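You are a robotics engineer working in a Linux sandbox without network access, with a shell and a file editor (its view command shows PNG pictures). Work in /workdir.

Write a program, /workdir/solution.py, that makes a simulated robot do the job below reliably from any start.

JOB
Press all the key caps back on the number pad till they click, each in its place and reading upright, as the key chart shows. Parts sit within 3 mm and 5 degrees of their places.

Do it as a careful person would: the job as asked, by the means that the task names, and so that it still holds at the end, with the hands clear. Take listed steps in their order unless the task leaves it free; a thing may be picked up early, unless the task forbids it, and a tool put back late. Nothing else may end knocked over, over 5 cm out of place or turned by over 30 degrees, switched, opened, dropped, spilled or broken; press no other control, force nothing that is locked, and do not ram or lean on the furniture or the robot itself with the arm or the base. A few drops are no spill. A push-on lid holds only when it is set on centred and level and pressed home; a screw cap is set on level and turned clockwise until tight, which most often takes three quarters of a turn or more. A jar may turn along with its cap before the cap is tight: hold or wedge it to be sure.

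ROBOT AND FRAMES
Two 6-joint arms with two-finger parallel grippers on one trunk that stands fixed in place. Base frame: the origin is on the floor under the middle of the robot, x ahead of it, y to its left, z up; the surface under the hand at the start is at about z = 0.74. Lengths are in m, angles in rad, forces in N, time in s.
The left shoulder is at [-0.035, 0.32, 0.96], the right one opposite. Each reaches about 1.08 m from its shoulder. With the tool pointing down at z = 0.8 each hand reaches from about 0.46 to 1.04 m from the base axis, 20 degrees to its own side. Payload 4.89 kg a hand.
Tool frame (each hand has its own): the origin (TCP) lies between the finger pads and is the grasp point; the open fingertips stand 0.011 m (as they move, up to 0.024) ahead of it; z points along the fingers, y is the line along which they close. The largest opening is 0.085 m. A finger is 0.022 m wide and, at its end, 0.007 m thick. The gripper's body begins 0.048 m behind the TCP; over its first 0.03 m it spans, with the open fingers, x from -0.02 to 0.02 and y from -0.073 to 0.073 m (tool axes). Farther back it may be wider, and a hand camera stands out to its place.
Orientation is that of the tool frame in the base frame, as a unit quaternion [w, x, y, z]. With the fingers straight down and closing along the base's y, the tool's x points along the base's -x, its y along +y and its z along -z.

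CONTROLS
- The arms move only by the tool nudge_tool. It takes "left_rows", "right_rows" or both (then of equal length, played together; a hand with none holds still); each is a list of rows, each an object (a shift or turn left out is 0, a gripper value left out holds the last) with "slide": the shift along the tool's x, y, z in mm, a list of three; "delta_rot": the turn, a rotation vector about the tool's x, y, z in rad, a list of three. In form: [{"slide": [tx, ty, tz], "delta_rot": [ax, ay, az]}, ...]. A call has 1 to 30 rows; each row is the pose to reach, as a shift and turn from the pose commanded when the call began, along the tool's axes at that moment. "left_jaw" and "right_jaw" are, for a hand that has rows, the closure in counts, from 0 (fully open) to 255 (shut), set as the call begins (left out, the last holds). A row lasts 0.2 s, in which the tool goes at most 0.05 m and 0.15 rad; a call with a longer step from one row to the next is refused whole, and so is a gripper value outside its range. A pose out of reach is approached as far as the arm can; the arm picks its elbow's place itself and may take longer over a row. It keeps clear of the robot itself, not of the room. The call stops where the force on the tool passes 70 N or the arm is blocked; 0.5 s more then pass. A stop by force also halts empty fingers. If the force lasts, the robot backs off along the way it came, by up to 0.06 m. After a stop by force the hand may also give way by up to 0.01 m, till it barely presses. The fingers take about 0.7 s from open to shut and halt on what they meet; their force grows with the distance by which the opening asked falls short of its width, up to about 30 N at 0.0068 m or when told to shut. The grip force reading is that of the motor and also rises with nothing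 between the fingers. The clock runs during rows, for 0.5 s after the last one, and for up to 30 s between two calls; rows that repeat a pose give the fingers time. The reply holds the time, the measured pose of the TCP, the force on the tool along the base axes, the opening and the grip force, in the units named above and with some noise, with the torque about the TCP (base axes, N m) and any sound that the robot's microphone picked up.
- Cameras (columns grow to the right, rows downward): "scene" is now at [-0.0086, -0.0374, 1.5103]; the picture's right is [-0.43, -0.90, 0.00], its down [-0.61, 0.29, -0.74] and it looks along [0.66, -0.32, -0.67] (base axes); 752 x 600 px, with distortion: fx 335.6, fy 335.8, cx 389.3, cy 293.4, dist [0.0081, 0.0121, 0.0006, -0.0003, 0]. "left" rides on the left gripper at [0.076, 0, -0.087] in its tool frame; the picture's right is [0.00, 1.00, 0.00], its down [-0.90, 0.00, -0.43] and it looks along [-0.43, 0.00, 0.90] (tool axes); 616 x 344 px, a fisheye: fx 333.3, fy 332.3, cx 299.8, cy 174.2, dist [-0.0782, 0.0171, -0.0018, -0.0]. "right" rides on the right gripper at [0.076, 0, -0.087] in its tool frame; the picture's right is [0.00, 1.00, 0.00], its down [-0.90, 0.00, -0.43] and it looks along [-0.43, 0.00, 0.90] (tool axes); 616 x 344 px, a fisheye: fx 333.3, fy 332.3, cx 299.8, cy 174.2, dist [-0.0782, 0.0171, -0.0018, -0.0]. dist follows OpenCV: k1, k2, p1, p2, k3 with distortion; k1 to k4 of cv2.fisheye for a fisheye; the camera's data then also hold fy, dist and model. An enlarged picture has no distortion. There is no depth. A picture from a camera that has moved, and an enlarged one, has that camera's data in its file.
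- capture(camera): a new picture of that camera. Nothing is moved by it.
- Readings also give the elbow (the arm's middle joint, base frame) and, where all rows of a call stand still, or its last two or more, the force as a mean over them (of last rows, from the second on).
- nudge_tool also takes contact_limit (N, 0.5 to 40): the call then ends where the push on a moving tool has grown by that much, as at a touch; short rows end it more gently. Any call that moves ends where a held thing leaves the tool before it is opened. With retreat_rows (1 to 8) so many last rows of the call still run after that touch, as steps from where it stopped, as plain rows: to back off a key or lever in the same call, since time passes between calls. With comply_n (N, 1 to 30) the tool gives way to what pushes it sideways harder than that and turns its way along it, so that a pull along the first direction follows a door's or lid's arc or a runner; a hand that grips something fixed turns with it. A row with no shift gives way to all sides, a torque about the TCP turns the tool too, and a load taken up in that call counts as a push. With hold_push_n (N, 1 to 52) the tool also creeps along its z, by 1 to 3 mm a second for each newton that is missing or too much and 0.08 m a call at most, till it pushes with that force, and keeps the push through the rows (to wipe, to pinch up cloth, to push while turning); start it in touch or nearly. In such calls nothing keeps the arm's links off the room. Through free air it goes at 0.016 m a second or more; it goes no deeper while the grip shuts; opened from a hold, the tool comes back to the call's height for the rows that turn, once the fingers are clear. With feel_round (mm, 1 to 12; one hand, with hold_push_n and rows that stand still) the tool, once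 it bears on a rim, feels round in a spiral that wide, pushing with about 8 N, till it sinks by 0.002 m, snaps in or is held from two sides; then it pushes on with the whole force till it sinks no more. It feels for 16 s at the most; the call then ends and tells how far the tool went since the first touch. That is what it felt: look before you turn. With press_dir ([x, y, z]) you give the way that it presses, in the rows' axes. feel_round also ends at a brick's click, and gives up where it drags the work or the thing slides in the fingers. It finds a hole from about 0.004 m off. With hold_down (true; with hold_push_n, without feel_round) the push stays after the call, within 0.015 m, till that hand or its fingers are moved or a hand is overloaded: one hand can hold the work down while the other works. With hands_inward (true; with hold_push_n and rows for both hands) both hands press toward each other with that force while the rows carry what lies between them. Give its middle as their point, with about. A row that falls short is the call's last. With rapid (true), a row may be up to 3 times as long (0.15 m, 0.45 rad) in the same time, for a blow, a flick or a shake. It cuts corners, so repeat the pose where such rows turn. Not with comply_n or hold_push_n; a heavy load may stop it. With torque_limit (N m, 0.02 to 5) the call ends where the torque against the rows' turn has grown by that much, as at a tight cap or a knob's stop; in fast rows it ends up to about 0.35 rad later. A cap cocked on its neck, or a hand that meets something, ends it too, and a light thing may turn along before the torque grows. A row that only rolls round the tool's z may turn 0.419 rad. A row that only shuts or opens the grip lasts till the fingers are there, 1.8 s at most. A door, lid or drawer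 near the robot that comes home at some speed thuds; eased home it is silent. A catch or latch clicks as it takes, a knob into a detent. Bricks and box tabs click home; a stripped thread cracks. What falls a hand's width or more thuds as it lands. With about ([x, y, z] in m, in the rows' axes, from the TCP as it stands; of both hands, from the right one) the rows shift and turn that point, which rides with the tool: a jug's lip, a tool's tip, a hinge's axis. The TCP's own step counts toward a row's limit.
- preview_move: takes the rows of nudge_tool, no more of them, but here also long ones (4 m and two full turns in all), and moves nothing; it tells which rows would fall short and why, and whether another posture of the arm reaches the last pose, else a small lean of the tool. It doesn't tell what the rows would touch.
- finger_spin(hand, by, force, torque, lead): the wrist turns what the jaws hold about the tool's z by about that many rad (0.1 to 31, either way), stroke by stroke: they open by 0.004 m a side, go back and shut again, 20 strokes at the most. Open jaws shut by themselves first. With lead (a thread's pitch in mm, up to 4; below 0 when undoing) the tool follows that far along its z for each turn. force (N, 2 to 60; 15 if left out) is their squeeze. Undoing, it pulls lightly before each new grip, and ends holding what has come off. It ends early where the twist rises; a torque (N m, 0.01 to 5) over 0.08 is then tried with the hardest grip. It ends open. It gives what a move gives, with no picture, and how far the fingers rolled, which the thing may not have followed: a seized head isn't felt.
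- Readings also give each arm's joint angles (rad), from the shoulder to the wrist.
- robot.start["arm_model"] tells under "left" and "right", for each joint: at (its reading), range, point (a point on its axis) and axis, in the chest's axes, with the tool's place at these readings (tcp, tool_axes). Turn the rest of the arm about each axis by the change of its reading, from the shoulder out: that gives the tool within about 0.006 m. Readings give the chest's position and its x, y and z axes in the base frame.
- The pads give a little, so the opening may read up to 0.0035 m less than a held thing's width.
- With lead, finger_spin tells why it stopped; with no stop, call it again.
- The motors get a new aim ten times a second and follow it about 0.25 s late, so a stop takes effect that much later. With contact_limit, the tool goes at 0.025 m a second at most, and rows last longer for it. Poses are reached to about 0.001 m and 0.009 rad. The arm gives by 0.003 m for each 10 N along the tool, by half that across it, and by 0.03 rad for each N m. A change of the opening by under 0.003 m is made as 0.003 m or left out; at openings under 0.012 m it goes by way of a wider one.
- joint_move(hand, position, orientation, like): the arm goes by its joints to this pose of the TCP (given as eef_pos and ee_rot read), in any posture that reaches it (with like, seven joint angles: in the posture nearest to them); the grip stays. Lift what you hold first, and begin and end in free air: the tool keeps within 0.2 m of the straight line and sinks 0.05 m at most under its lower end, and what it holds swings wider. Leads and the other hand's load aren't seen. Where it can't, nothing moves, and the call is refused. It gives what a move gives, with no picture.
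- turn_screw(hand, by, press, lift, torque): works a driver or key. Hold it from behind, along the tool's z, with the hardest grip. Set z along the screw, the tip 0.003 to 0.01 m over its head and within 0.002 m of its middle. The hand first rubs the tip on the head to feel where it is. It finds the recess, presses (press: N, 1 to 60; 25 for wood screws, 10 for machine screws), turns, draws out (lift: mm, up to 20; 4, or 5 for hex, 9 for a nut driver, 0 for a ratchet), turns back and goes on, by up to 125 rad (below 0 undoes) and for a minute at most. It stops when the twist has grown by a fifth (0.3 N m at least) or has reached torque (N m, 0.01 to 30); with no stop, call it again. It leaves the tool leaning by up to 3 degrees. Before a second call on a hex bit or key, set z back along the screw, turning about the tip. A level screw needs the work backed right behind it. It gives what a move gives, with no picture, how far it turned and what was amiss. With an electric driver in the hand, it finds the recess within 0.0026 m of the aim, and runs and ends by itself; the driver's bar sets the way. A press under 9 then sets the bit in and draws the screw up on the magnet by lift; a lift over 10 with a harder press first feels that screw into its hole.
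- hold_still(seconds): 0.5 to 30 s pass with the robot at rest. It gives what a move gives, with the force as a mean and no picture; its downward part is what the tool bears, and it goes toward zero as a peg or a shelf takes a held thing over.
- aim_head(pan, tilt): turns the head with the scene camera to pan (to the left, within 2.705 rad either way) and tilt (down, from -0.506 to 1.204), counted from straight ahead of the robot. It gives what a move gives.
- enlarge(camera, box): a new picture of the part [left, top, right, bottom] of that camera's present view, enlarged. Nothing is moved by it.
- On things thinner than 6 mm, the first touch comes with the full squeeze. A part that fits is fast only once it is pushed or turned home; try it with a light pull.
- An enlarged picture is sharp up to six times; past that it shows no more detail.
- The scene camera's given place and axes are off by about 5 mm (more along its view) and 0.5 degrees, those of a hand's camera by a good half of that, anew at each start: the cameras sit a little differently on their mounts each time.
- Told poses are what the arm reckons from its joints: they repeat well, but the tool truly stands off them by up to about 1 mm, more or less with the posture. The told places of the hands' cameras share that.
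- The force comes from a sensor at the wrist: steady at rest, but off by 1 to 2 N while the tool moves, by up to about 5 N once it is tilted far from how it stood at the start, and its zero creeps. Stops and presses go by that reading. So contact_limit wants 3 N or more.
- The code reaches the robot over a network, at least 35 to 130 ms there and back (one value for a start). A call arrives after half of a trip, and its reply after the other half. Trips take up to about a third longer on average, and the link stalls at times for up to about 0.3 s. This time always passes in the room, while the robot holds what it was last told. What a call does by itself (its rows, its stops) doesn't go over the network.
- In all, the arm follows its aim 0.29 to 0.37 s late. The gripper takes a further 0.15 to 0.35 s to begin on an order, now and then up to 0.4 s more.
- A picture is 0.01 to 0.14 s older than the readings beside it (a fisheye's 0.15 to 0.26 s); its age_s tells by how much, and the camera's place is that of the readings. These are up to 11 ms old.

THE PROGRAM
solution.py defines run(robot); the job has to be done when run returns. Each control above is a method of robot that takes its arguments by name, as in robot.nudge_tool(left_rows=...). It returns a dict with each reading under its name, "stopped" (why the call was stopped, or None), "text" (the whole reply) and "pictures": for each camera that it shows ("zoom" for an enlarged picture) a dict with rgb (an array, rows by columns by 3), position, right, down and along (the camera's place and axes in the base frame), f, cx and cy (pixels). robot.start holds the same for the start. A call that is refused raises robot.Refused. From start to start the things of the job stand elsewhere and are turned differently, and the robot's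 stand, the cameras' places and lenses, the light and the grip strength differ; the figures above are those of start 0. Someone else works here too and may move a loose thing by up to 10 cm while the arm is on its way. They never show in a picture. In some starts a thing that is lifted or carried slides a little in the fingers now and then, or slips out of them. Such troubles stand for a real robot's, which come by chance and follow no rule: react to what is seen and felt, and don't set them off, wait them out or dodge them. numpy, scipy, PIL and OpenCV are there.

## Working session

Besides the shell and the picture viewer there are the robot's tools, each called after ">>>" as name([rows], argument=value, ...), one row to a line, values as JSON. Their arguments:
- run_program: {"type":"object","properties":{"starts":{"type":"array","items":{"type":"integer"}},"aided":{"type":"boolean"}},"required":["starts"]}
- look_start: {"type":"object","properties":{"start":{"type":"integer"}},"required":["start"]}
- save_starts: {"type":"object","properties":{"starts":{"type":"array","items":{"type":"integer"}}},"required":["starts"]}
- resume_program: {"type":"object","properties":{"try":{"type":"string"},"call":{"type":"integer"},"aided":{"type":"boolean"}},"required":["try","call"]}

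Start 0 reads:
clock: 0.0
left_eef_pos: [0.3813, -0.0727, 1.0808]
left_ee_rot: [0.0, -0.001, 1.0, -0.001]
left_ft_force: [0.0, 0.0, 0.0]
left_ft_torque: [0.0, 0.0, 0.0]
left_finger_gap: 0.085
left_gripper_force: 0.1
left_joint angles: [0.763, 0.199, 0.0, 1.51, 1.71, 1.571, 0.763]
left_elbow: [0.1159, 0.357, 1.3768]
right_eef_pos: [0.4136, -0.4976, 1.0574]
right_ee_rot: [0.001, -0.001, 1.0, -0.001]
right_ft_force: [0.0, 0.0, 0.0]
right_ft_torque: [0.0, 0.0, 0.0]
right_finger_gap: 0.085
right_gripper_force: 0.0
right_joint angles: [-0.595, -0.367, 0.0, 2.084, 1.721, 1.573, -0.597]
right_elbow: [-0.0621, -0.3288, 1.357]
chest position: [0.0002, 0.0001, 0.9598]
chest axes: [[1.0, 0.0004, 0.0], [-0.0004, 1.0, 0.0], [0.0, 0.0, 1.0]]
head pan, tilt: [-0.45, 0.74]
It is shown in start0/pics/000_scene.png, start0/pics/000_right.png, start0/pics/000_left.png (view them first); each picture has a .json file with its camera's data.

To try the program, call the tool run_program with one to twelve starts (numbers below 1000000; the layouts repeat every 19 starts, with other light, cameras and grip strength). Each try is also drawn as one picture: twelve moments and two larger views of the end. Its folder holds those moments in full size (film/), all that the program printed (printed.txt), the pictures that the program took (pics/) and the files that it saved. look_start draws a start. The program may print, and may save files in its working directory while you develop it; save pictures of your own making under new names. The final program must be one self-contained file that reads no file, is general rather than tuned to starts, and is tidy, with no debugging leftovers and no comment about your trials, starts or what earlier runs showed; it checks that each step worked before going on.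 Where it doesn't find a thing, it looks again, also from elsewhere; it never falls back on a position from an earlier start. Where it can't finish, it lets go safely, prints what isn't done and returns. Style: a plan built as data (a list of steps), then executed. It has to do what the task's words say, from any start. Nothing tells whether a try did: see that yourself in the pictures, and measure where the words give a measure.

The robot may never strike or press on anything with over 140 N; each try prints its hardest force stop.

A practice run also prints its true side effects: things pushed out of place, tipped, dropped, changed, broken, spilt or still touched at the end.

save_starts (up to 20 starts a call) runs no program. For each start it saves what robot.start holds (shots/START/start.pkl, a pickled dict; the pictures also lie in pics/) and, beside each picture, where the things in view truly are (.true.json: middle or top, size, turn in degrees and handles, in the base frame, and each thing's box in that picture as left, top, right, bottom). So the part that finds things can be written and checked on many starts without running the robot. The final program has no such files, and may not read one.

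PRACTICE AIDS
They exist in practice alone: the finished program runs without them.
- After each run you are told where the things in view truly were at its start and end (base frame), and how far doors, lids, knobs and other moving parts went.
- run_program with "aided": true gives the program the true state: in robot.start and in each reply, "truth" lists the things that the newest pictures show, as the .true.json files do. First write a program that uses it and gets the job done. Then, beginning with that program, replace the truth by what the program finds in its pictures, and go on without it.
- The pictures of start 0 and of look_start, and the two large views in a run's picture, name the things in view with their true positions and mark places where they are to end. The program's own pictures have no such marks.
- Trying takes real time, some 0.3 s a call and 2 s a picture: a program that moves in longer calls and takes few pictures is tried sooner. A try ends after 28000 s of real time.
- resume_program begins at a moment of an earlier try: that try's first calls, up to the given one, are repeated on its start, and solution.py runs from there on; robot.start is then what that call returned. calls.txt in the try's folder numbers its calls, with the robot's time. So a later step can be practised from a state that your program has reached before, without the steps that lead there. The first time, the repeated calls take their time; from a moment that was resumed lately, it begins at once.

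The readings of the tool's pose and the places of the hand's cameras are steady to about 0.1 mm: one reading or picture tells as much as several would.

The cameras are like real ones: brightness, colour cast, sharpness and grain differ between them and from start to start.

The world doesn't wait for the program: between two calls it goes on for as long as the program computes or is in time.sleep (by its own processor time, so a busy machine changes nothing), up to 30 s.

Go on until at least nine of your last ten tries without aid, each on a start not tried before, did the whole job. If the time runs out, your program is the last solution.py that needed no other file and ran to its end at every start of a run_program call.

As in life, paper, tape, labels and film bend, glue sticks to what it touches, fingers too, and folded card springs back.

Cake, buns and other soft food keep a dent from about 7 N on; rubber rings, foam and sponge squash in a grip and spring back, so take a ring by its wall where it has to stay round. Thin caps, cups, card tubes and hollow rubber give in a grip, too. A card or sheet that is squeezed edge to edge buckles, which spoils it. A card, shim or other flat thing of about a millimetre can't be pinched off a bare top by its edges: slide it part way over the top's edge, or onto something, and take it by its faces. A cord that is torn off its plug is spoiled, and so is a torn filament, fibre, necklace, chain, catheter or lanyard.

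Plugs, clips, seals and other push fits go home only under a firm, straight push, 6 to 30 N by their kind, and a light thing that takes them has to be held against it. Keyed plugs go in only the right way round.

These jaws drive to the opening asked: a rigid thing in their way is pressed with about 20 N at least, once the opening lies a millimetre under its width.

```bash
cd /workdir; ls -laR . | head -50; cat start0/pics/*.json; nproc; free -g; python3 -c "import cv2, numpy, scipy; print(cv2.__version__, numpy.__version__, scipy.__version__)"; pip list 2>/dev/null
```

```text
.:
total 16
drwxr-xr-x  4 agent agent 4096 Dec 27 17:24 .
drwxr-xr-x 22 root  root  4096 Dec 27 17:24 ..
drwxr-xr-x  2 agent agent 4096 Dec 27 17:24 pics
drwxr-xr-x  3 agent agent 4096 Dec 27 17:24 start0

./pics:
total 8
drwxr-xr-x 2 agent agent 4096 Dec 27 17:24 .
drwxr-xr-x 4 agent agent 4096 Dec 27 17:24 ..

./start0:
total 12
drwxr-xr-x 3 agent agent 4096 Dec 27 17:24 .
drwxr-xr-x 4 agent agent 4096 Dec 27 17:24 ..
drwxr-xr-x 2 agent agent 4096 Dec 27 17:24 pics

./start0/pics:
total 1216
drwxr-xr-x 2 agent agent   4096 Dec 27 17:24 .
drwxr-xr-x 3 agent agent   4096 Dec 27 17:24 ..
-rw-r--r-- 1 agent agent    272 Jan  1  1970 000_left.json
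-rw-r--r-- 1 agent agent 348054 Jan  1  1970 000_left.png
-rw-r--r-- 1 agent agent    271 Jan  1  1970 000_right.json
-rw-r--r-- 1 agent agent 315807 Jan  1  1970 000_right.png
-rw-r--r-- 1 agent agent    279 Jan  1  1970 000_scene.json
-rw-r--r-- 1 agent agent 556959 Jan  1  1970 000_scene.png
{"position": [0.3038, -0.0736, 1.167], "right": [-0.0004, 1.0, -0.0019], "down": [0.9029, 0.0011, 0.4297], "along": [0.4297, -0.0015, -0.9029], "f": 333.3, "cx": 299.8, "cy": 174.2, "fy": 332.3, "dist": [-0.0782, 0.0171, -0.0018, -0.0], "model": "fisheye", "age_s": 0.226}{"position": [0.3377, -0.4972, 1.1435], "right": [-0.0007, 1.0, -0.0023], "down": [0.903, 0.0016, 0.4295], "along": [0.4295, -0.0017, -0.903], "f": 333.3, "cx": 299.8, "cy": 174.2, "fy": 332.3, "dist": [-0.0782, 0.0171, -0.0018, -0.0], "model": "fisheye", "age_s": 0.212}{"position": [-0.0086, -0.0374, 1.5103], "right": [-0.4346, -0.9006, 0.0], "down": [-0.6079, 0.2933, -0.7379], "along": [0.6646, -0.3207, -0.6749], "f": 335.6, "cx": 389.3, "cy": 293.4, "fy": 335.8, "dist": [0.0081, 0.0121, 0.0006, -0.0003, 0], "model": "radial", "age_s": 0.021}2
               total        used        free      shared  buff/cache   available
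Mem:               3           0           3           0           0           3
Swap:              0           0           0
4.12.0 2.3.5 1.16.1
```

View /workdir/start0/pics/000_scene.png

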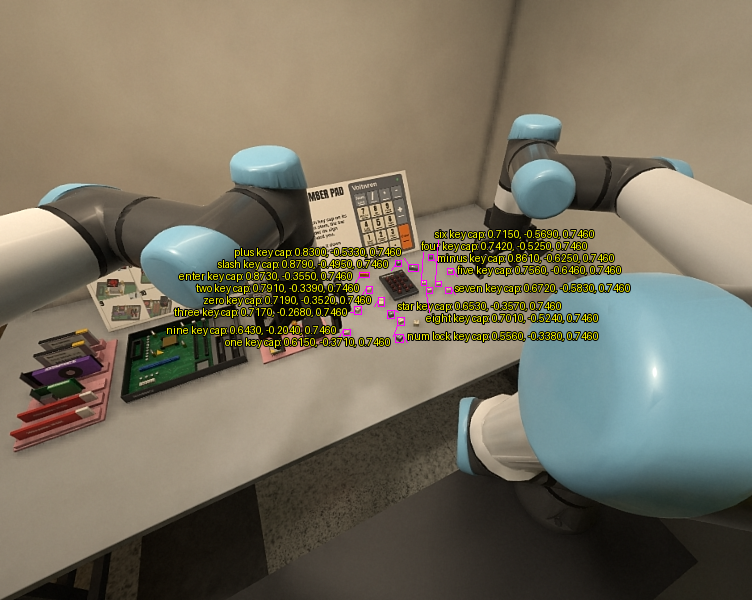

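View /workdir/start0/pics/000_right.png

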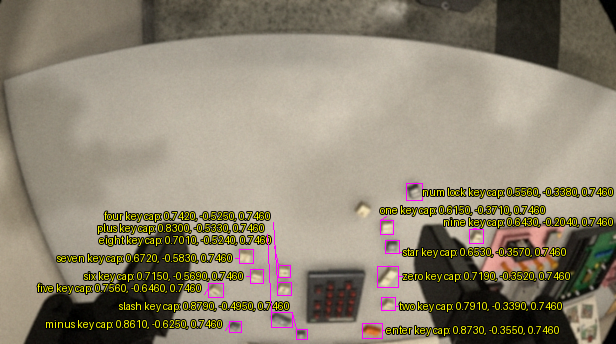

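View /workdir/start0/pics/000_left.png

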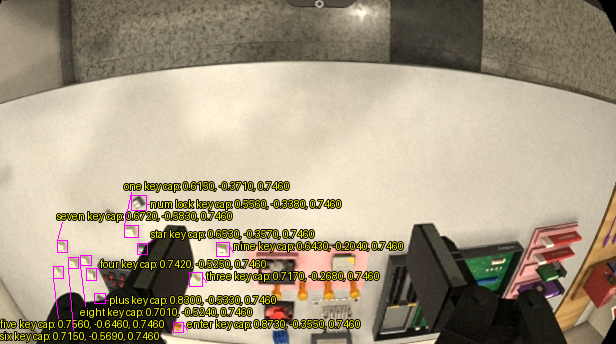

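>>> save_starts(starts=[0,1,2,3,4,5,6,7,8,9,10,11,12,13,14,15,16,17,18])

```text
shots/0: start.pkl, pics/000_scene.true.json, pics/000_right.true.json, pics/000_left.true.json
shots/1: start.pkl, pics/000_scene.true.json, pics/000_right.true.json, pics/000_left.true.json
shots/2: start.pkl, pics/000_scene.true.json, pics/000_right.true.json, pics/000_left.true.json
shots/3: start.pkl, pics/000_scene.true.json, pics/000_right.true.json, pics/000_left.true.json
shots/4: start.pkl, pics/000_scene.true.json, pics/000_right.true.json, pics/000_left.true.json
shots/5: start.pkl, pics/000_scene.true.json, pics/000_right.true.json, pics/000_left.true.json
shots/6: start.pkl, pics/000_scene.true.json, pics/000_right.true.json, pics/000_left.true.json
shots/7: start.pkl, pics/000_scene.true.json, pics/000_right.true.json, pics/000_left.true.json
shots/8: start.pkl, pics/000_scene.true.json, pics/000_right.true.json, pics/000_left.true.json
shots/9: start.pkl, pics/000_scene.true.json, pics/000_right.true.json, pics/000_left.true.json
shots/10: start.pkl, pics/000_scene.true.json, pics/000_right.true.json, pics/000_left.true.json
shots/11: start.pkl, pics/000_scene.true.json, pics/000_right.true.json, pics/000_left.true.json
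shots/12: start.pkl, pics/000_scene.true.json, pics/000_right.true.json, pics/000_left.true.json
shots/13: start.pkl, pics/000_scene.true.json, pics/000_right.true.json, pics/000_left.true.json
shots/14: start.pkl, pics/000_scene.true.json, pics/000_right.true.json, pics/000_left.true.json
shots/15: start.pkl, pics/000_scene.true.json, pics/000_right.true.json, pics/000_left.true.json
shots/16: start.pkl, pics/000_scene.true.json, pics/000_right.true.json, pics/000_left.true.json
shots/17: start.pkl, pics/000_scene.true.json, pics/000_right.true.json, pics/000_left.true.json
shots/18: start.pkl, pics/000_scene.true.json, pics/000_right.true.json, pics/000_left.true.json
```

```bash
cd /workdir; ls -R shots/0; cat shots/0/pics/000_scene.true.json; echo; python3 -c "
import pickle
d=pickle.load(open('shots/0/start.pkl','rb'))
for k,v in d.items():
    if k=='pictures':
        for c,p in v.items():
            print(c,{a:(b if a!='rgb' else b.shape) for a,b in p.items()})
    else: print(k,':',v)
"
```

```text
shots/0:
pics
start.pkl

shots/0/pics:
000_left.json
000_left.png
000_left.true.json
000_right.json
000_right.png
000_right.true.json
000_scene.json
000_scene.png
000_scene.true.json
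{"time_s": 0.0, "things": [{"name": "num lock key cap", "centre": [0.556, -0.338, 0.746], "size": [0.018, 0.018, 0.012], "yaw": -63.0, "tilt": 0, "foot_top_z": [0.74, 0.752], "box": [395, 334, 403, 342]}, {"name": "slash key cap", "centre": [0.879, -0.495, 0.746], "size": [0.018, 0.018, 0.012], "yaw": 97.0, "tilt": 0, "foot_top_z": [0.74, 0.752], "box": [395, 260, 401, 266]}, {"name": "star key cap", "centre": [0.653, -0.357, 0.746], "size": [0.018, 0.018, 0.012], "yaw": 89.0, "tilt": 0, "foot_top_z": [0.74, 0.752], "box": [387, 310, 394, 318]}, {"name": "minus key cap", "centre": [0.861, -0.625, 0.746], "size": [0.018, 0.018, 0.012], "yaw": 57.0, "tilt": 0, "foot_top_z": [0.74, 0.752], "box": [428, 254, 433, 260]}, {"name": "seven key cap", "centre": [0.672, -0.583, 0.746], "size": [0.018, 0.018, 0.012], "yaw": -103.0, "tilt": 0, "foot_top_z": [0.74, 0.752], "box": [445, 287, 451, 293]}, {"name": "eight key cap", "centre": [0.701, -0.524, 0.746], "size": [0.018, 0.018, 0.012], "yaw": -4.0, "tilt": 0, "foot_top_z": [0.74, 0.752], "box": [426, 287, 432, 293]}, {"name": "nine key cap", "centre": [0.643, -0.204, 0.746], "size": [0.018, 0.018, 0.012], "yaw": -15.0, "tilt": 0, "foot_top_z": [0.74, 0.752], "box": [343, 329, 350, 335]}, {"name": "plus key cap", "centre": [0.83, -0.533, 0.746], "size": [0.018, 0.037, 0.012], "yaw": -36.0, "tilt": 0, "foot_top_z": [0.74, 0.752], "box": [408, 264, 418, 271]}, {"name": "four key cap", "centre": [0.742, -0.525, 0.746], "size": [0.018, 0.018, 0.012], "yaw": 69.0, "tilt": 0, "foot_top_z": [0.74, 0.752], "box": [421, 280, 426, 285]}, {"name": "five key cap", "centre": [0.756, -0.646, 0.746], "size": [0.018, 0.018, 0.012], "yaw": -46.0, "tilt": 0, "foot_top_z": [0.74, 0.752], "box": [447, 268, 453, 274]}, {"name": "six key cap", "centre":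 [0.715, -0.569, 0.746], "size": [0.018, 0.018, 0.012], "yaw": 161.0, "tilt": 0, "foot_top_z": [0.74, 0.752], "box": [435, 281, 441, 286]}, {"name": "one key cap", "centre": [0.615, -0.371, 0.746], "size": [0.018, 0.018, 0.012], "yaw": -175.0, "tilt": 0, "foot_top_z": [0.74, 0.752], "box": [397, 317, 404, 325]}, {"name": "two key cap", "centre": [0.791, -0.339, 0.746], "size": [0.018, 0.018, 0.012], "yaw": 150.0, "tilt": 0, "foot_top_z": [0.74, 0.752], "box": [366, 286, 372, 293]}, {"name": "three key cap", "centre": [0.717, -0.268, 0.746], "size": [0.018, 0.018, 0.012], "yaw": 120.0, "tilt": 0, "foot_top_z": [0.74, 0.752], "box": [354, 306, 361, 314]}, {"name": "enter key cap", "centre": [0.873, -0.355, 0.746], "size": [0.018, 0.037, 0.012], "yaw": -28.0, "tilt": 0, "foot_top_z": [0.74, 0.752], "box": [359, 272, 369, 277]}, {"name": "zero key cap", "centre": [0.719, -0.352, 0.746], "size": [0.037, 0.018, 0.012], "yaw": 156.0, "tilt": 0, "foot_top_z": [0.74, 0.752], "box": [378, 297, 384, 306]}]}
stopped : None
text : clock: 0.0
left_eef_pos: [0.3813, -0.0727, 1.0808]
left_ee_rot: [0.0, -0.001, 1.0, -0.001]
left_ft_force: [0.0, 0.0, 0.0]
left_ft_torque: [0.0, 0.0, 0.0]
left_finger_gap: 0.085
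left_gripper_force: 0.1
left_joint angles: [0.763, 0.199, 0.0, 1.51, 1.71, 1.571, 0.763]
left_elbow: [0.1159, 0.357, 1.3768]
right_eef_pos: [0.4136, -0.4976, 1.0574]
right_ee_rot: [0.001, -0.001, 1.0, -0.001]
right_ft_force: [0.0, 0.0, 0.0]
right_ft_torque: [0.0, 0.0, 0.0]
right_finger_gap: 0.085
right_gripper_force: 0.0
right_joint angles: [-0.595, -0.367, 0.0, 2.084, 1.721, 1.573, -0.597]
right_elbow: [-0.0621, -0.3288, 1.357]
chest position: [0.0002, 0.0001, 0.9598]
chest axes: [[1.0, 0.0004, 0.0], [-0.0004, 1.0, 0.0], [0.0, 0.0, 1.0]]
head pan, tilt: [-0.45, 0.74]
clock : 0.0
left_eef_pos : [0.3813, -0.0727, 1.0808]
left_ee_rot : [0.0, -0.001, 1.0, -0.001]
left_ft_force : [0.0, 0.0, 0.0]
left_ft_torque : [0.0, 0.0, 0.0]
left_finger_gap : 0.085
left_gripper_force : 0.1
left_joint angles : [0.763, 0.199, 0.0, 1.51, 1.71, 1.571, 0.763]
left_elbow : [0.1159, 0.357, 1.3768]
right_eef_pos : [0.4136, -0.4976, 1.0574]
right_ee_rot : [0.001, -0.001, 1.0, -0.001]
right_ft_force : [0.0, 0.0, 0.0]
right_ft_torque : [0.0, 0.0, 0.0]
right_finger_gap : 0.085
right_gripper_force : 0.0
right_joint angles : [-0.595, -0.367, 0.0, 2.084, 1.721, 1.573, -0.597]
right_elbow : [-0.0621, -0.3288, 1.357]
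chest position : [0.0002, 0.0001, 0.9598]
chest axes : [[1.0, 0.0004, 0.0], [-0.0004, 1.0, 0.0], [0.0, 0.0, 1.0]]
head pan, tilt : [-0.45, 0.74]
scene {'position': array([-0.0086, -0.0374,  1.5103]), 'right': array([-0.4346, -0.9006,  0.    ]), 'down': array([-0.6079,  0.2933, -0.7379]), 'along': array([ 0.6646, -0.3207, -0.6749]), 'f': 335.6, 'cx': 389.3, 'cy': 293.4, 'fy': 335.8, 'dist': array([ 0.0081,  0.0121,  0.0006, -0.0003,  0.    ]), 'model': 'radial', 'age_s': 0.021, 'rgb': (600, 752, 3)}
right {'position': array([ 0.3377, -0.4972,  1.1435]), 'right': array([-7.0e-04,  1.0e+00, -2.3e-03]), 'down': array([0.903 , 0.0016, 0.4295]), 'along': array([ 0.4295, -0.0017, -0.903 ]), 'f': 333.3, 'cx': 299.8, 'cy': 174.2, 'fy': 332.3, 'dist': array([-0.0782,  0.0171, -0.0018, -0.    ]), 'model': 'fisheye', 'age_s': 0.212, 'rgb': (344, 616, 3)}
left {'position': array([ 0.3038, -0.0736,  1.167 ]), 'right': array([-4.0e-04,  1.0e+00, -1.9e-03]), 'down': array([0.9029, 0.0011, 0.4297]), 'along': array([ 0.4297, -0.0015, -0.9029]), 'f': 333.3, 'cx': 299.8, 'cy': 174.2, 'fy': 332.3, 'dist': array([-0.0782,  0.0171, -0.0018, -0.    ]), 'model': 'fisheye', 'age_s': 0.226, 'rgb': (344, 616, 3)}
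arm_model : {'left': {'at': [0.76288, 0.19949, 0.0, 1.50919, 1.71007, 1.57045, 0.76358], 'range': [[-2.96706, 2.96706], [-1.65806, 1.95477], [0.0, 0.0], [0.03491, 2.86234], [-1.15192, 4.76475], [-2.96706, 2.96706], [-3.05433, 3.05433]], 'point': [[0.06, 0.42, 0.0], [-0.0354, 0.3202, 0.0], [-0.0354, 0.3202, 0.0], [0.116, 0.3568, 0.4166], [0.3967, 0.0884, 0.3627], [0.3089, -0.0034, 0.3627], [0.3813, -0.0726, 0.2629]], 'axis': [[0.0, 0.0, -1.0], [0.691, 0.7228, 0.0], [0.0, 0.0, 0.0], [0.691, 0.7228, 0.0], [-0.691, -0.7228, 0.0], [0.7228, -0.691, 0.0015], [-0.0008, 0.0013, 1.0]], 'slides': [False, False, False, False, False, False, False], 'tcp': [0.3814, -0.0728, 0.1208], 'tool_axes': [[-1.0, -0.0006, -0.0008], [-0.0006, 1.0, -0.0013], [0.0008, -0.0013, -1.0]]}, 'right': {'at': [-0.59533, -0.366, 0.0, 2.0841, 1.72002, 1.57184, -0.59638], 'range': [[-2.96706, 2.96706], [-1.65806, 1.95477], [0.0, 0.0], [0.03491, 2.86234], [-1.15192, 4.76475], [-2.96706, 2.96706], [-3.05433, 3.05433]], 'point': [[0.06, -0.42, 0.0], [0.1374, -0.3057, 0.0], [0.1374, -0.3057, 0.0], [-0.062, -0.3289, 0.3969], [0.259, -0.5464, 0.3393], [0.3303, -0.4412, 0.3393], [0.4132, -0.4975, 0.2395]], 'axis': [[0.0, 0.0, 1.0], [0.5608, 0.8279, 0.0], [0.0, 0.0, 0.0], [0.5608, 0.8279, 0.0], [-0.5608, -0.8279, 0.0], [-0.8279, 0.5608, -0.0018], [0.0009, -0.0019, -1.0]], 'slides': [False, False, False, False, False, False, False], 'tcp': [0.4133, -0.4978, 0.0974], 'tool_axes': [[-1.0, -0.0011, -0.0009], [-0.0011, 1.0, -0.0019], [0.0009, -0.0019, -1.0]]}}
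```

>>> look_start(start=1)

```text
clock: 0.0
left_eef_pos: [0.4652, -0.092, 1.0146]
left_ee_rot: [-0.001, 0.0, 1.0, 0.0]
left_ft_force: [0.0, 0.0, 0.0]
left_ft_torque: [0.0, 0.0, 0.0]
left_finger_gap: 0.0853
left_gripper_force: 0.1
left_joint angles: [0.695, 0.384, 0.0, 1.436, 1.822, 1.569, 0.695]
left_elbow: [0.178, 0.3131, 1.354]
right_eef_pos: [0.4245, -0.4997, 1.0618]
right_ee_rot: [-0.001, -0.003, 1.0, -0.001]
right_ft_force: [0.0, 0.0, 0.0]
right_ft_torque: [0.0, 0.0, 0.0]
right_finger_gap: 0.0853
right_gripper_force: 0.0
right_joint angles: [-0.581, -0.335, 0.0, 2.053, 1.719, 1.574, -0.586]
right_elbow: [-0.0531, -0.338, 1.361]
chest position: [0.0001, 0.0001, 0.96]
chest axes: [[1.0, 0.0004, 0.0], [-0.0004, 1.0, 0.0], [0.0, 0.0, 1.0]]
head pan, tilt: [-0.597, 0.841]
pictures: runs/002_start1/pics/000_scene.png, runs/002_start1/pics/000_right.png, runs/002_start1/pics/000_left.png
```

```bash
cd /workdir; python3 -c "
import cv2, numpy as np
ims=[cv2.imread(f'shots/{i}/pics/000_scene.png') for i in range(19)]
for k in range(0,19,6):
    a=ims[k:k+6]
    while len(a)<6: a.append(np.zeros_like(ims[0]))
    cv2.imwrite(f'/tmp/m{k}.png',np.vstack([np.hstack(a[:3]),np.hstack(a[3:])]))
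"; python3 -c "
import json,glob
for i in range(19):
    names={}
    for c in ['scene','left','right']:
        for t in json.load(open(f'/workdir/shots/{i}/pics/000_{c}.true.json'))['things']:
            names[t['name']]=t
    import numpy as np
    C=np.array([t['centre'] for t in names.values()])
    print(i,len(names),C.min(0),C.max(0),set(t['tilt'] for t in names.values()), [n for n in names if 'key cap' not in n])
"
```

```text
0 16 [ 0.556 -0.646  0.746] [ 0.879 -0.204  0.746] {0} []
1 16 [ 0.342 -0.682  0.746] [ 0.736 -0.192  0.746] {0} []
2 16 [ 0.522 -0.698  0.746] [ 0.875 -0.227  0.746] {0} []
3 16 [ 0.372 -0.686  0.746] [ 0.737 -0.199  0.746] {0} []
4 16 [ 0.404 -0.702  0.746] [ 0.714 -0.288  0.746] {0} []
5 16 [ 0.4   -0.759  0.746] [ 0.725 -0.199  0.746] {0} []
6 16 [ 0.497 -0.643  0.746] [ 0.854 -0.234  0.746] {0} []
7 16 [ 0.58  -0.629  0.746] [ 0.907 -0.187  0.746] {0} []
8 16 [ 0.42  -0.745  0.746] [ 0.817 -0.238  0.746] {0} []
9 16 [ 0.406 -0.714  0.746] [ 0.811 -0.195  0.746] {0} []
10 16 [ 0.576 -0.641  0.746] [ 0.866 -0.199  0.746] {0} []
11 16 [ 0.353 -0.721  0.746] [ 0.725 -0.2    0.746] {0} []
12 16 [ 0.564 -0.636  0.746] [ 0.893 -0.223  0.746] {0} []
13 16 [ 0.457 -0.726  0.746] [ 0.766 -0.213  0.746] {0} []
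14 16 [ 0.497 -0.741  0.746] [ 0.846 -0.214  0.746] {0} []
15 16 [ 0.518 -0.73   0.746] [ 0.846 -0.241  0.746] {0} []
16 16 [ 0.474 -0.783  0.746] [ 0.775 -0.227  0.746] {0} []
17 16 [ 0.503 -0.703  0.746] [ 0.827 -0.205  0.746] {0} []
18 16 [ 0.471 -0.681  0.746] [ 0.845 -0.183  0.746] {0} []
```

View /tmp/m0.png

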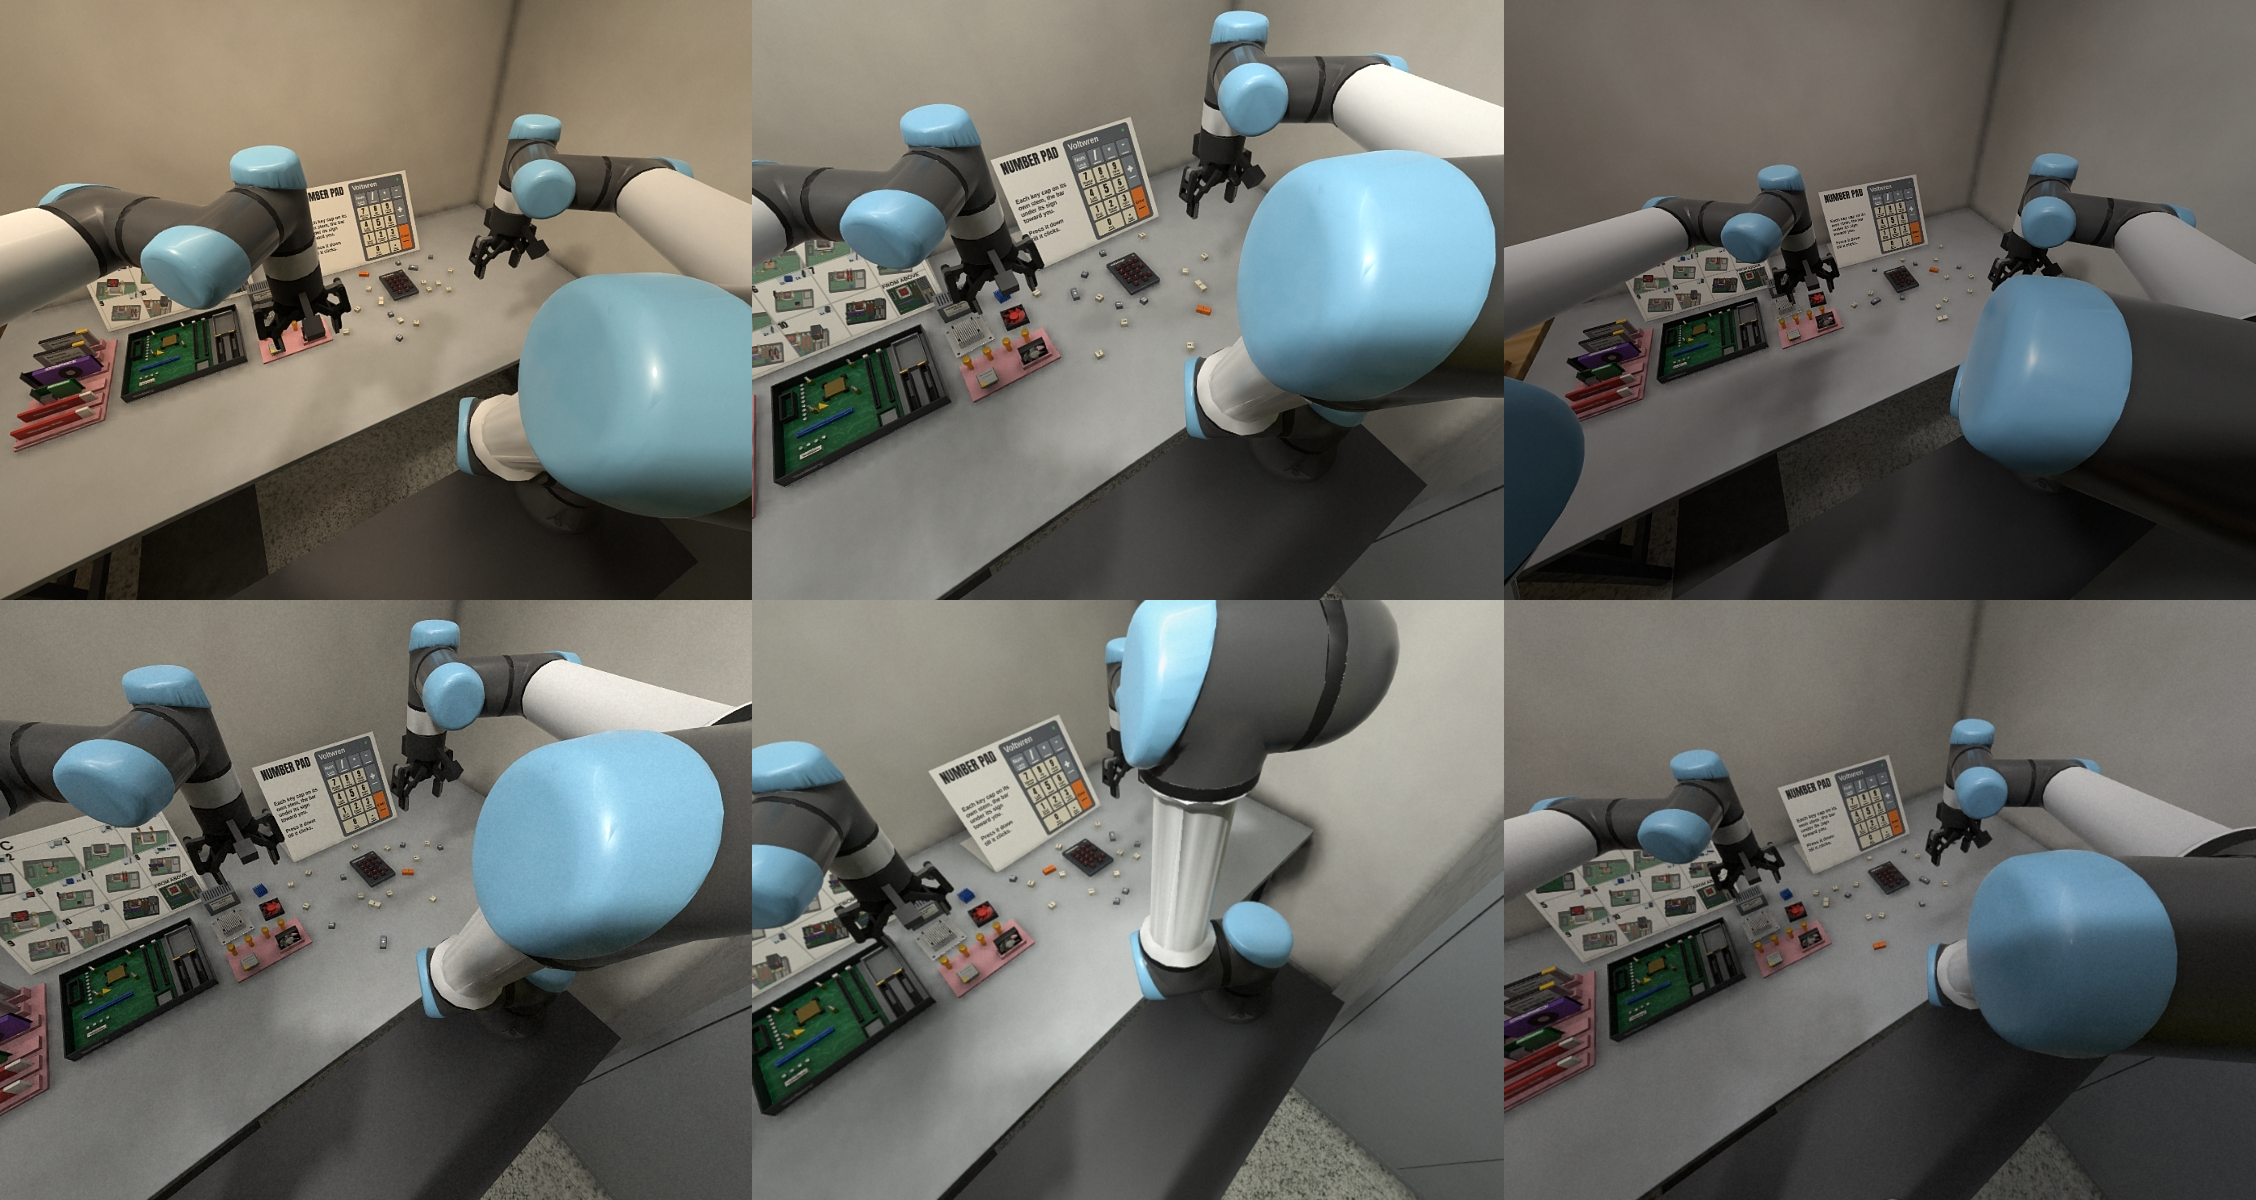

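View /tmp/m6.png

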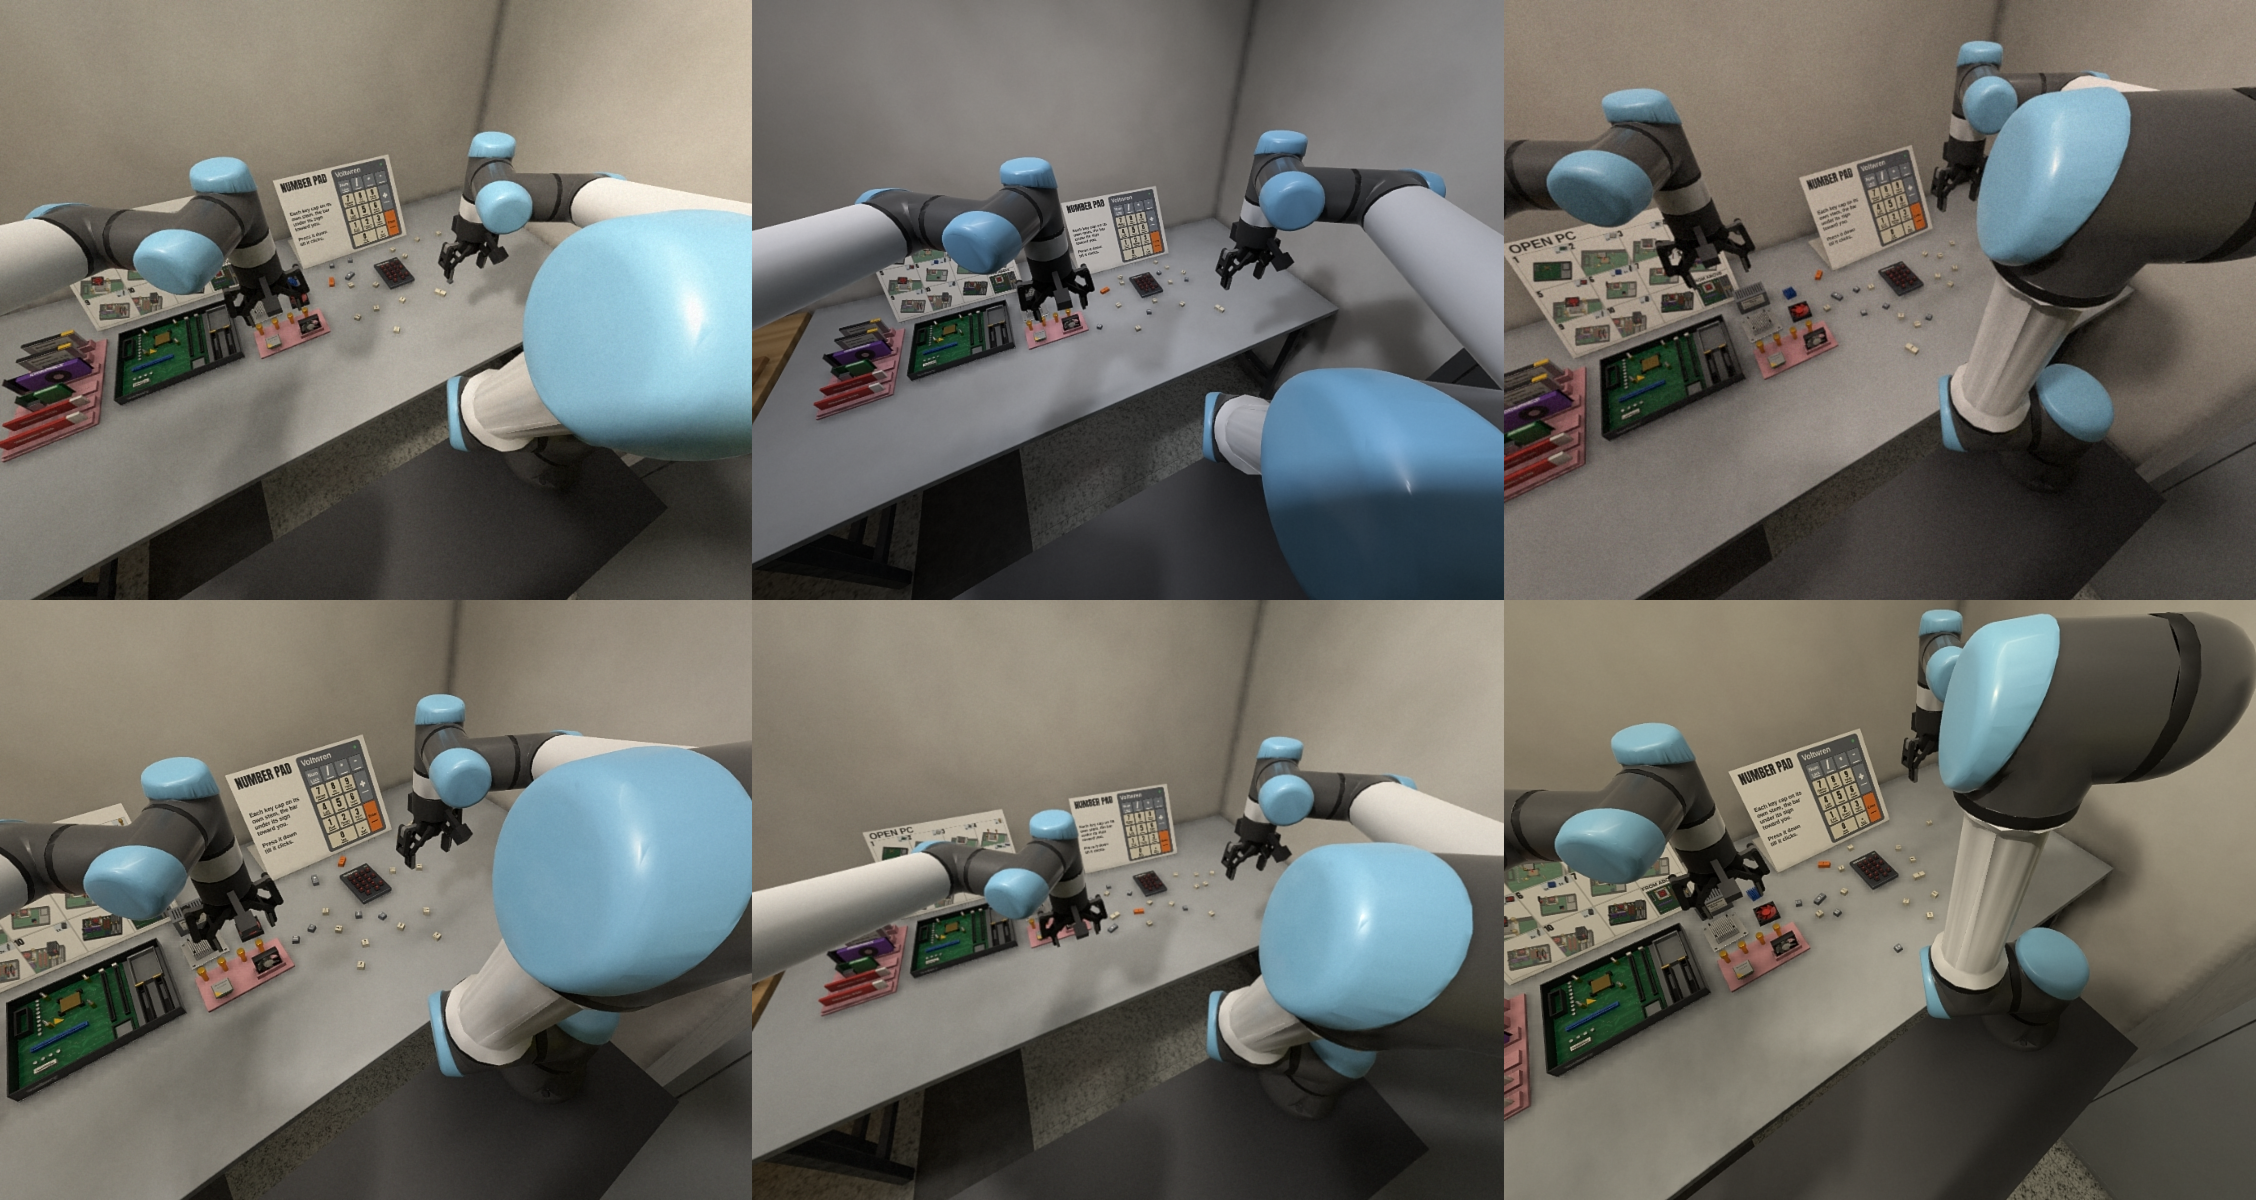

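View /tmp/m12.png

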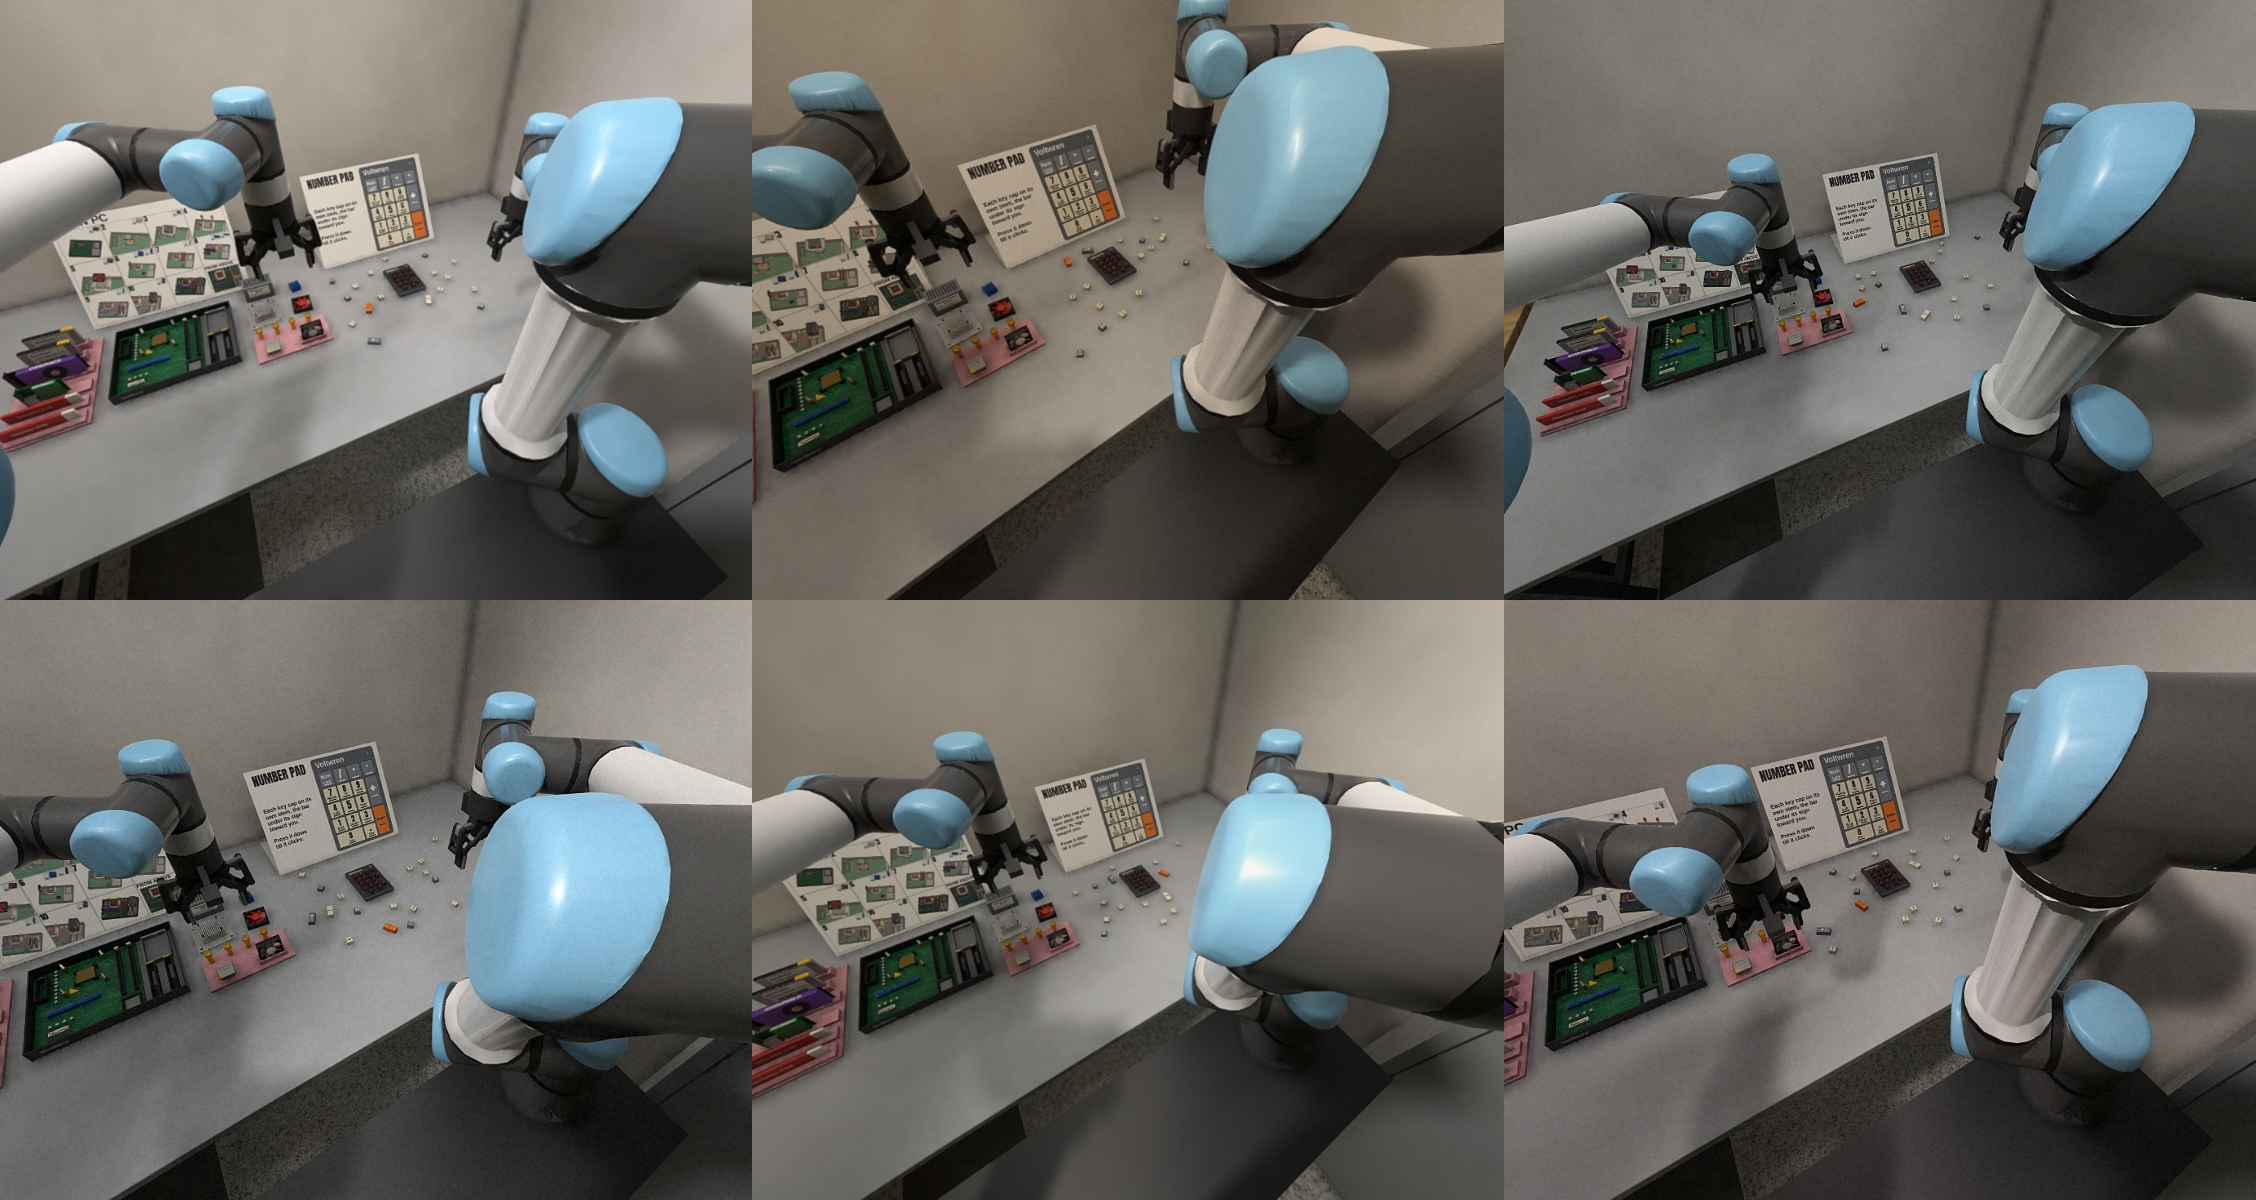

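```bash
mkdir -p /workdir/dev; cd /workdir; cat > dev/common.py <<'EOF'
import numpy as np, cv2, pickle
from scipy.spatial.transform import Rotation as Rot

def quat_R(q):
    return Rot.from_quat([q[1], q[2], q[3], q[0]]).as_matrix()

def down(yaw, pitch=0.0):
    R0 = np.array([[-1., 0, 0], [0, 1, 0], [0, 0, -1]])
    return Rot.from_euler('z', yaw).as_matrix() @ R0 @ Rot.from_euler('y', pitch).as_matrix()

class Arm:
    def __init__(s, robot, hand):
        s.r = robot; s.h = hand; s.last = robot.start
    @property
    def p(s): return np.array(s.last[s.h + '_eef_pos'])
    @property
    def R(s): return quat_R(s.last[s.h + '_ee_rot'])
    def go(s, p, R, jaw=None, step=0.04, hold=1, **kw):
        p0, R0 = s.p, s.R
        d = R0.T @ (np.array(p) - p0); w = Rot.from_matrix(R0.T @ R).as_rotvec()
        n = int(max(1, np.ceil(np.linalg.norm(d) / step), np.ceil(np.linalg.norm(w) / 0.13)))
        rows = [dict(slide=list(map(float, d * 1000 * min(1, (i + 1) / n))), delta_rot=list(map(float, w * min(1, (i + 1) / n)))) for i in range(n + hold)]
        a = {s.h + '_rows': rows}
        if jaw is not None: a[s.h + '_jaw'] = jaw
        s.last = s.r.nudge_tool(**a, **kw)
        return s.last
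EOF
cat dev/common.py > solution.py; cat >> solution.py <<'EOF'

def run(robot):
    import time
    A = Arm(robot, 'right')
    shots = {}
    t=time.time()
    r = robot.enlarge(camera='scene', box=[290, 160, 430, 290]); shots['chart'] = r
    print(r['text'], time.time()-t)
    print({k: (v if k != 'rgb' else v.shape) for k, v in r['pictures']['zoom'].items()})
    r = A.go([0.76, -0.44, 0.95], down(0)); print(r['text'], r['pictures'].keys(), time.time()-t)
    r = A.go([0.76, -0.44, 0.86], down(0)); print(r['text'], time.time()-t)
    r = robot.capture(camera='right'); shots['a'] = r; print(r['text'], time.time()-t)
    r = robot.enlarge(camera='right', box=[200, 70, 400, 270]); shots['b'] = r; print(r['text'], time.time()-t)
    print({k: (v if k != 'rgb' else v.shape) for k, v in r['pictures']['zoom'].items()})
    r = robot.enlarge(camera='right', box=[0, 0, 616, 344]); shots['c'] = r
    print({k: (v if k != 'rgb' else v.shape) for k, v in r['pictures']['zoom'].items()})
    r = A.go([0.78, -0.44, 0.80], down(0)); print(r['text'])
    r = robot.capture(camera='right'); shots['d'] = r
    r = robot.enlarge(camera='right', box=[200, 70, 400, 270]); shots['e'] = r
    r = A.go([0.73, -0.355, 0.80], down(0)); print(r['text'])
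    r = robot.capture(camera='right'); shots['f'] = r
    r = robot.enlarge(camera='right', box=[250, 120, 350, 220]); shots['g'] = r
    print({k: (v if k != 'rgb' else v.shape) for k, v in r['pictures']['zoom'].items()})
    r = A.go([0.73, -0.355, 0.80], down(0), jaw=255, hold=5); print(r['text'])
    r = robot.capture(camera='right'); shots['h'] = r
    pickle.dump(shots, open('shots.pkl', 'wb'))
EOF
```

```text
(no output)
```

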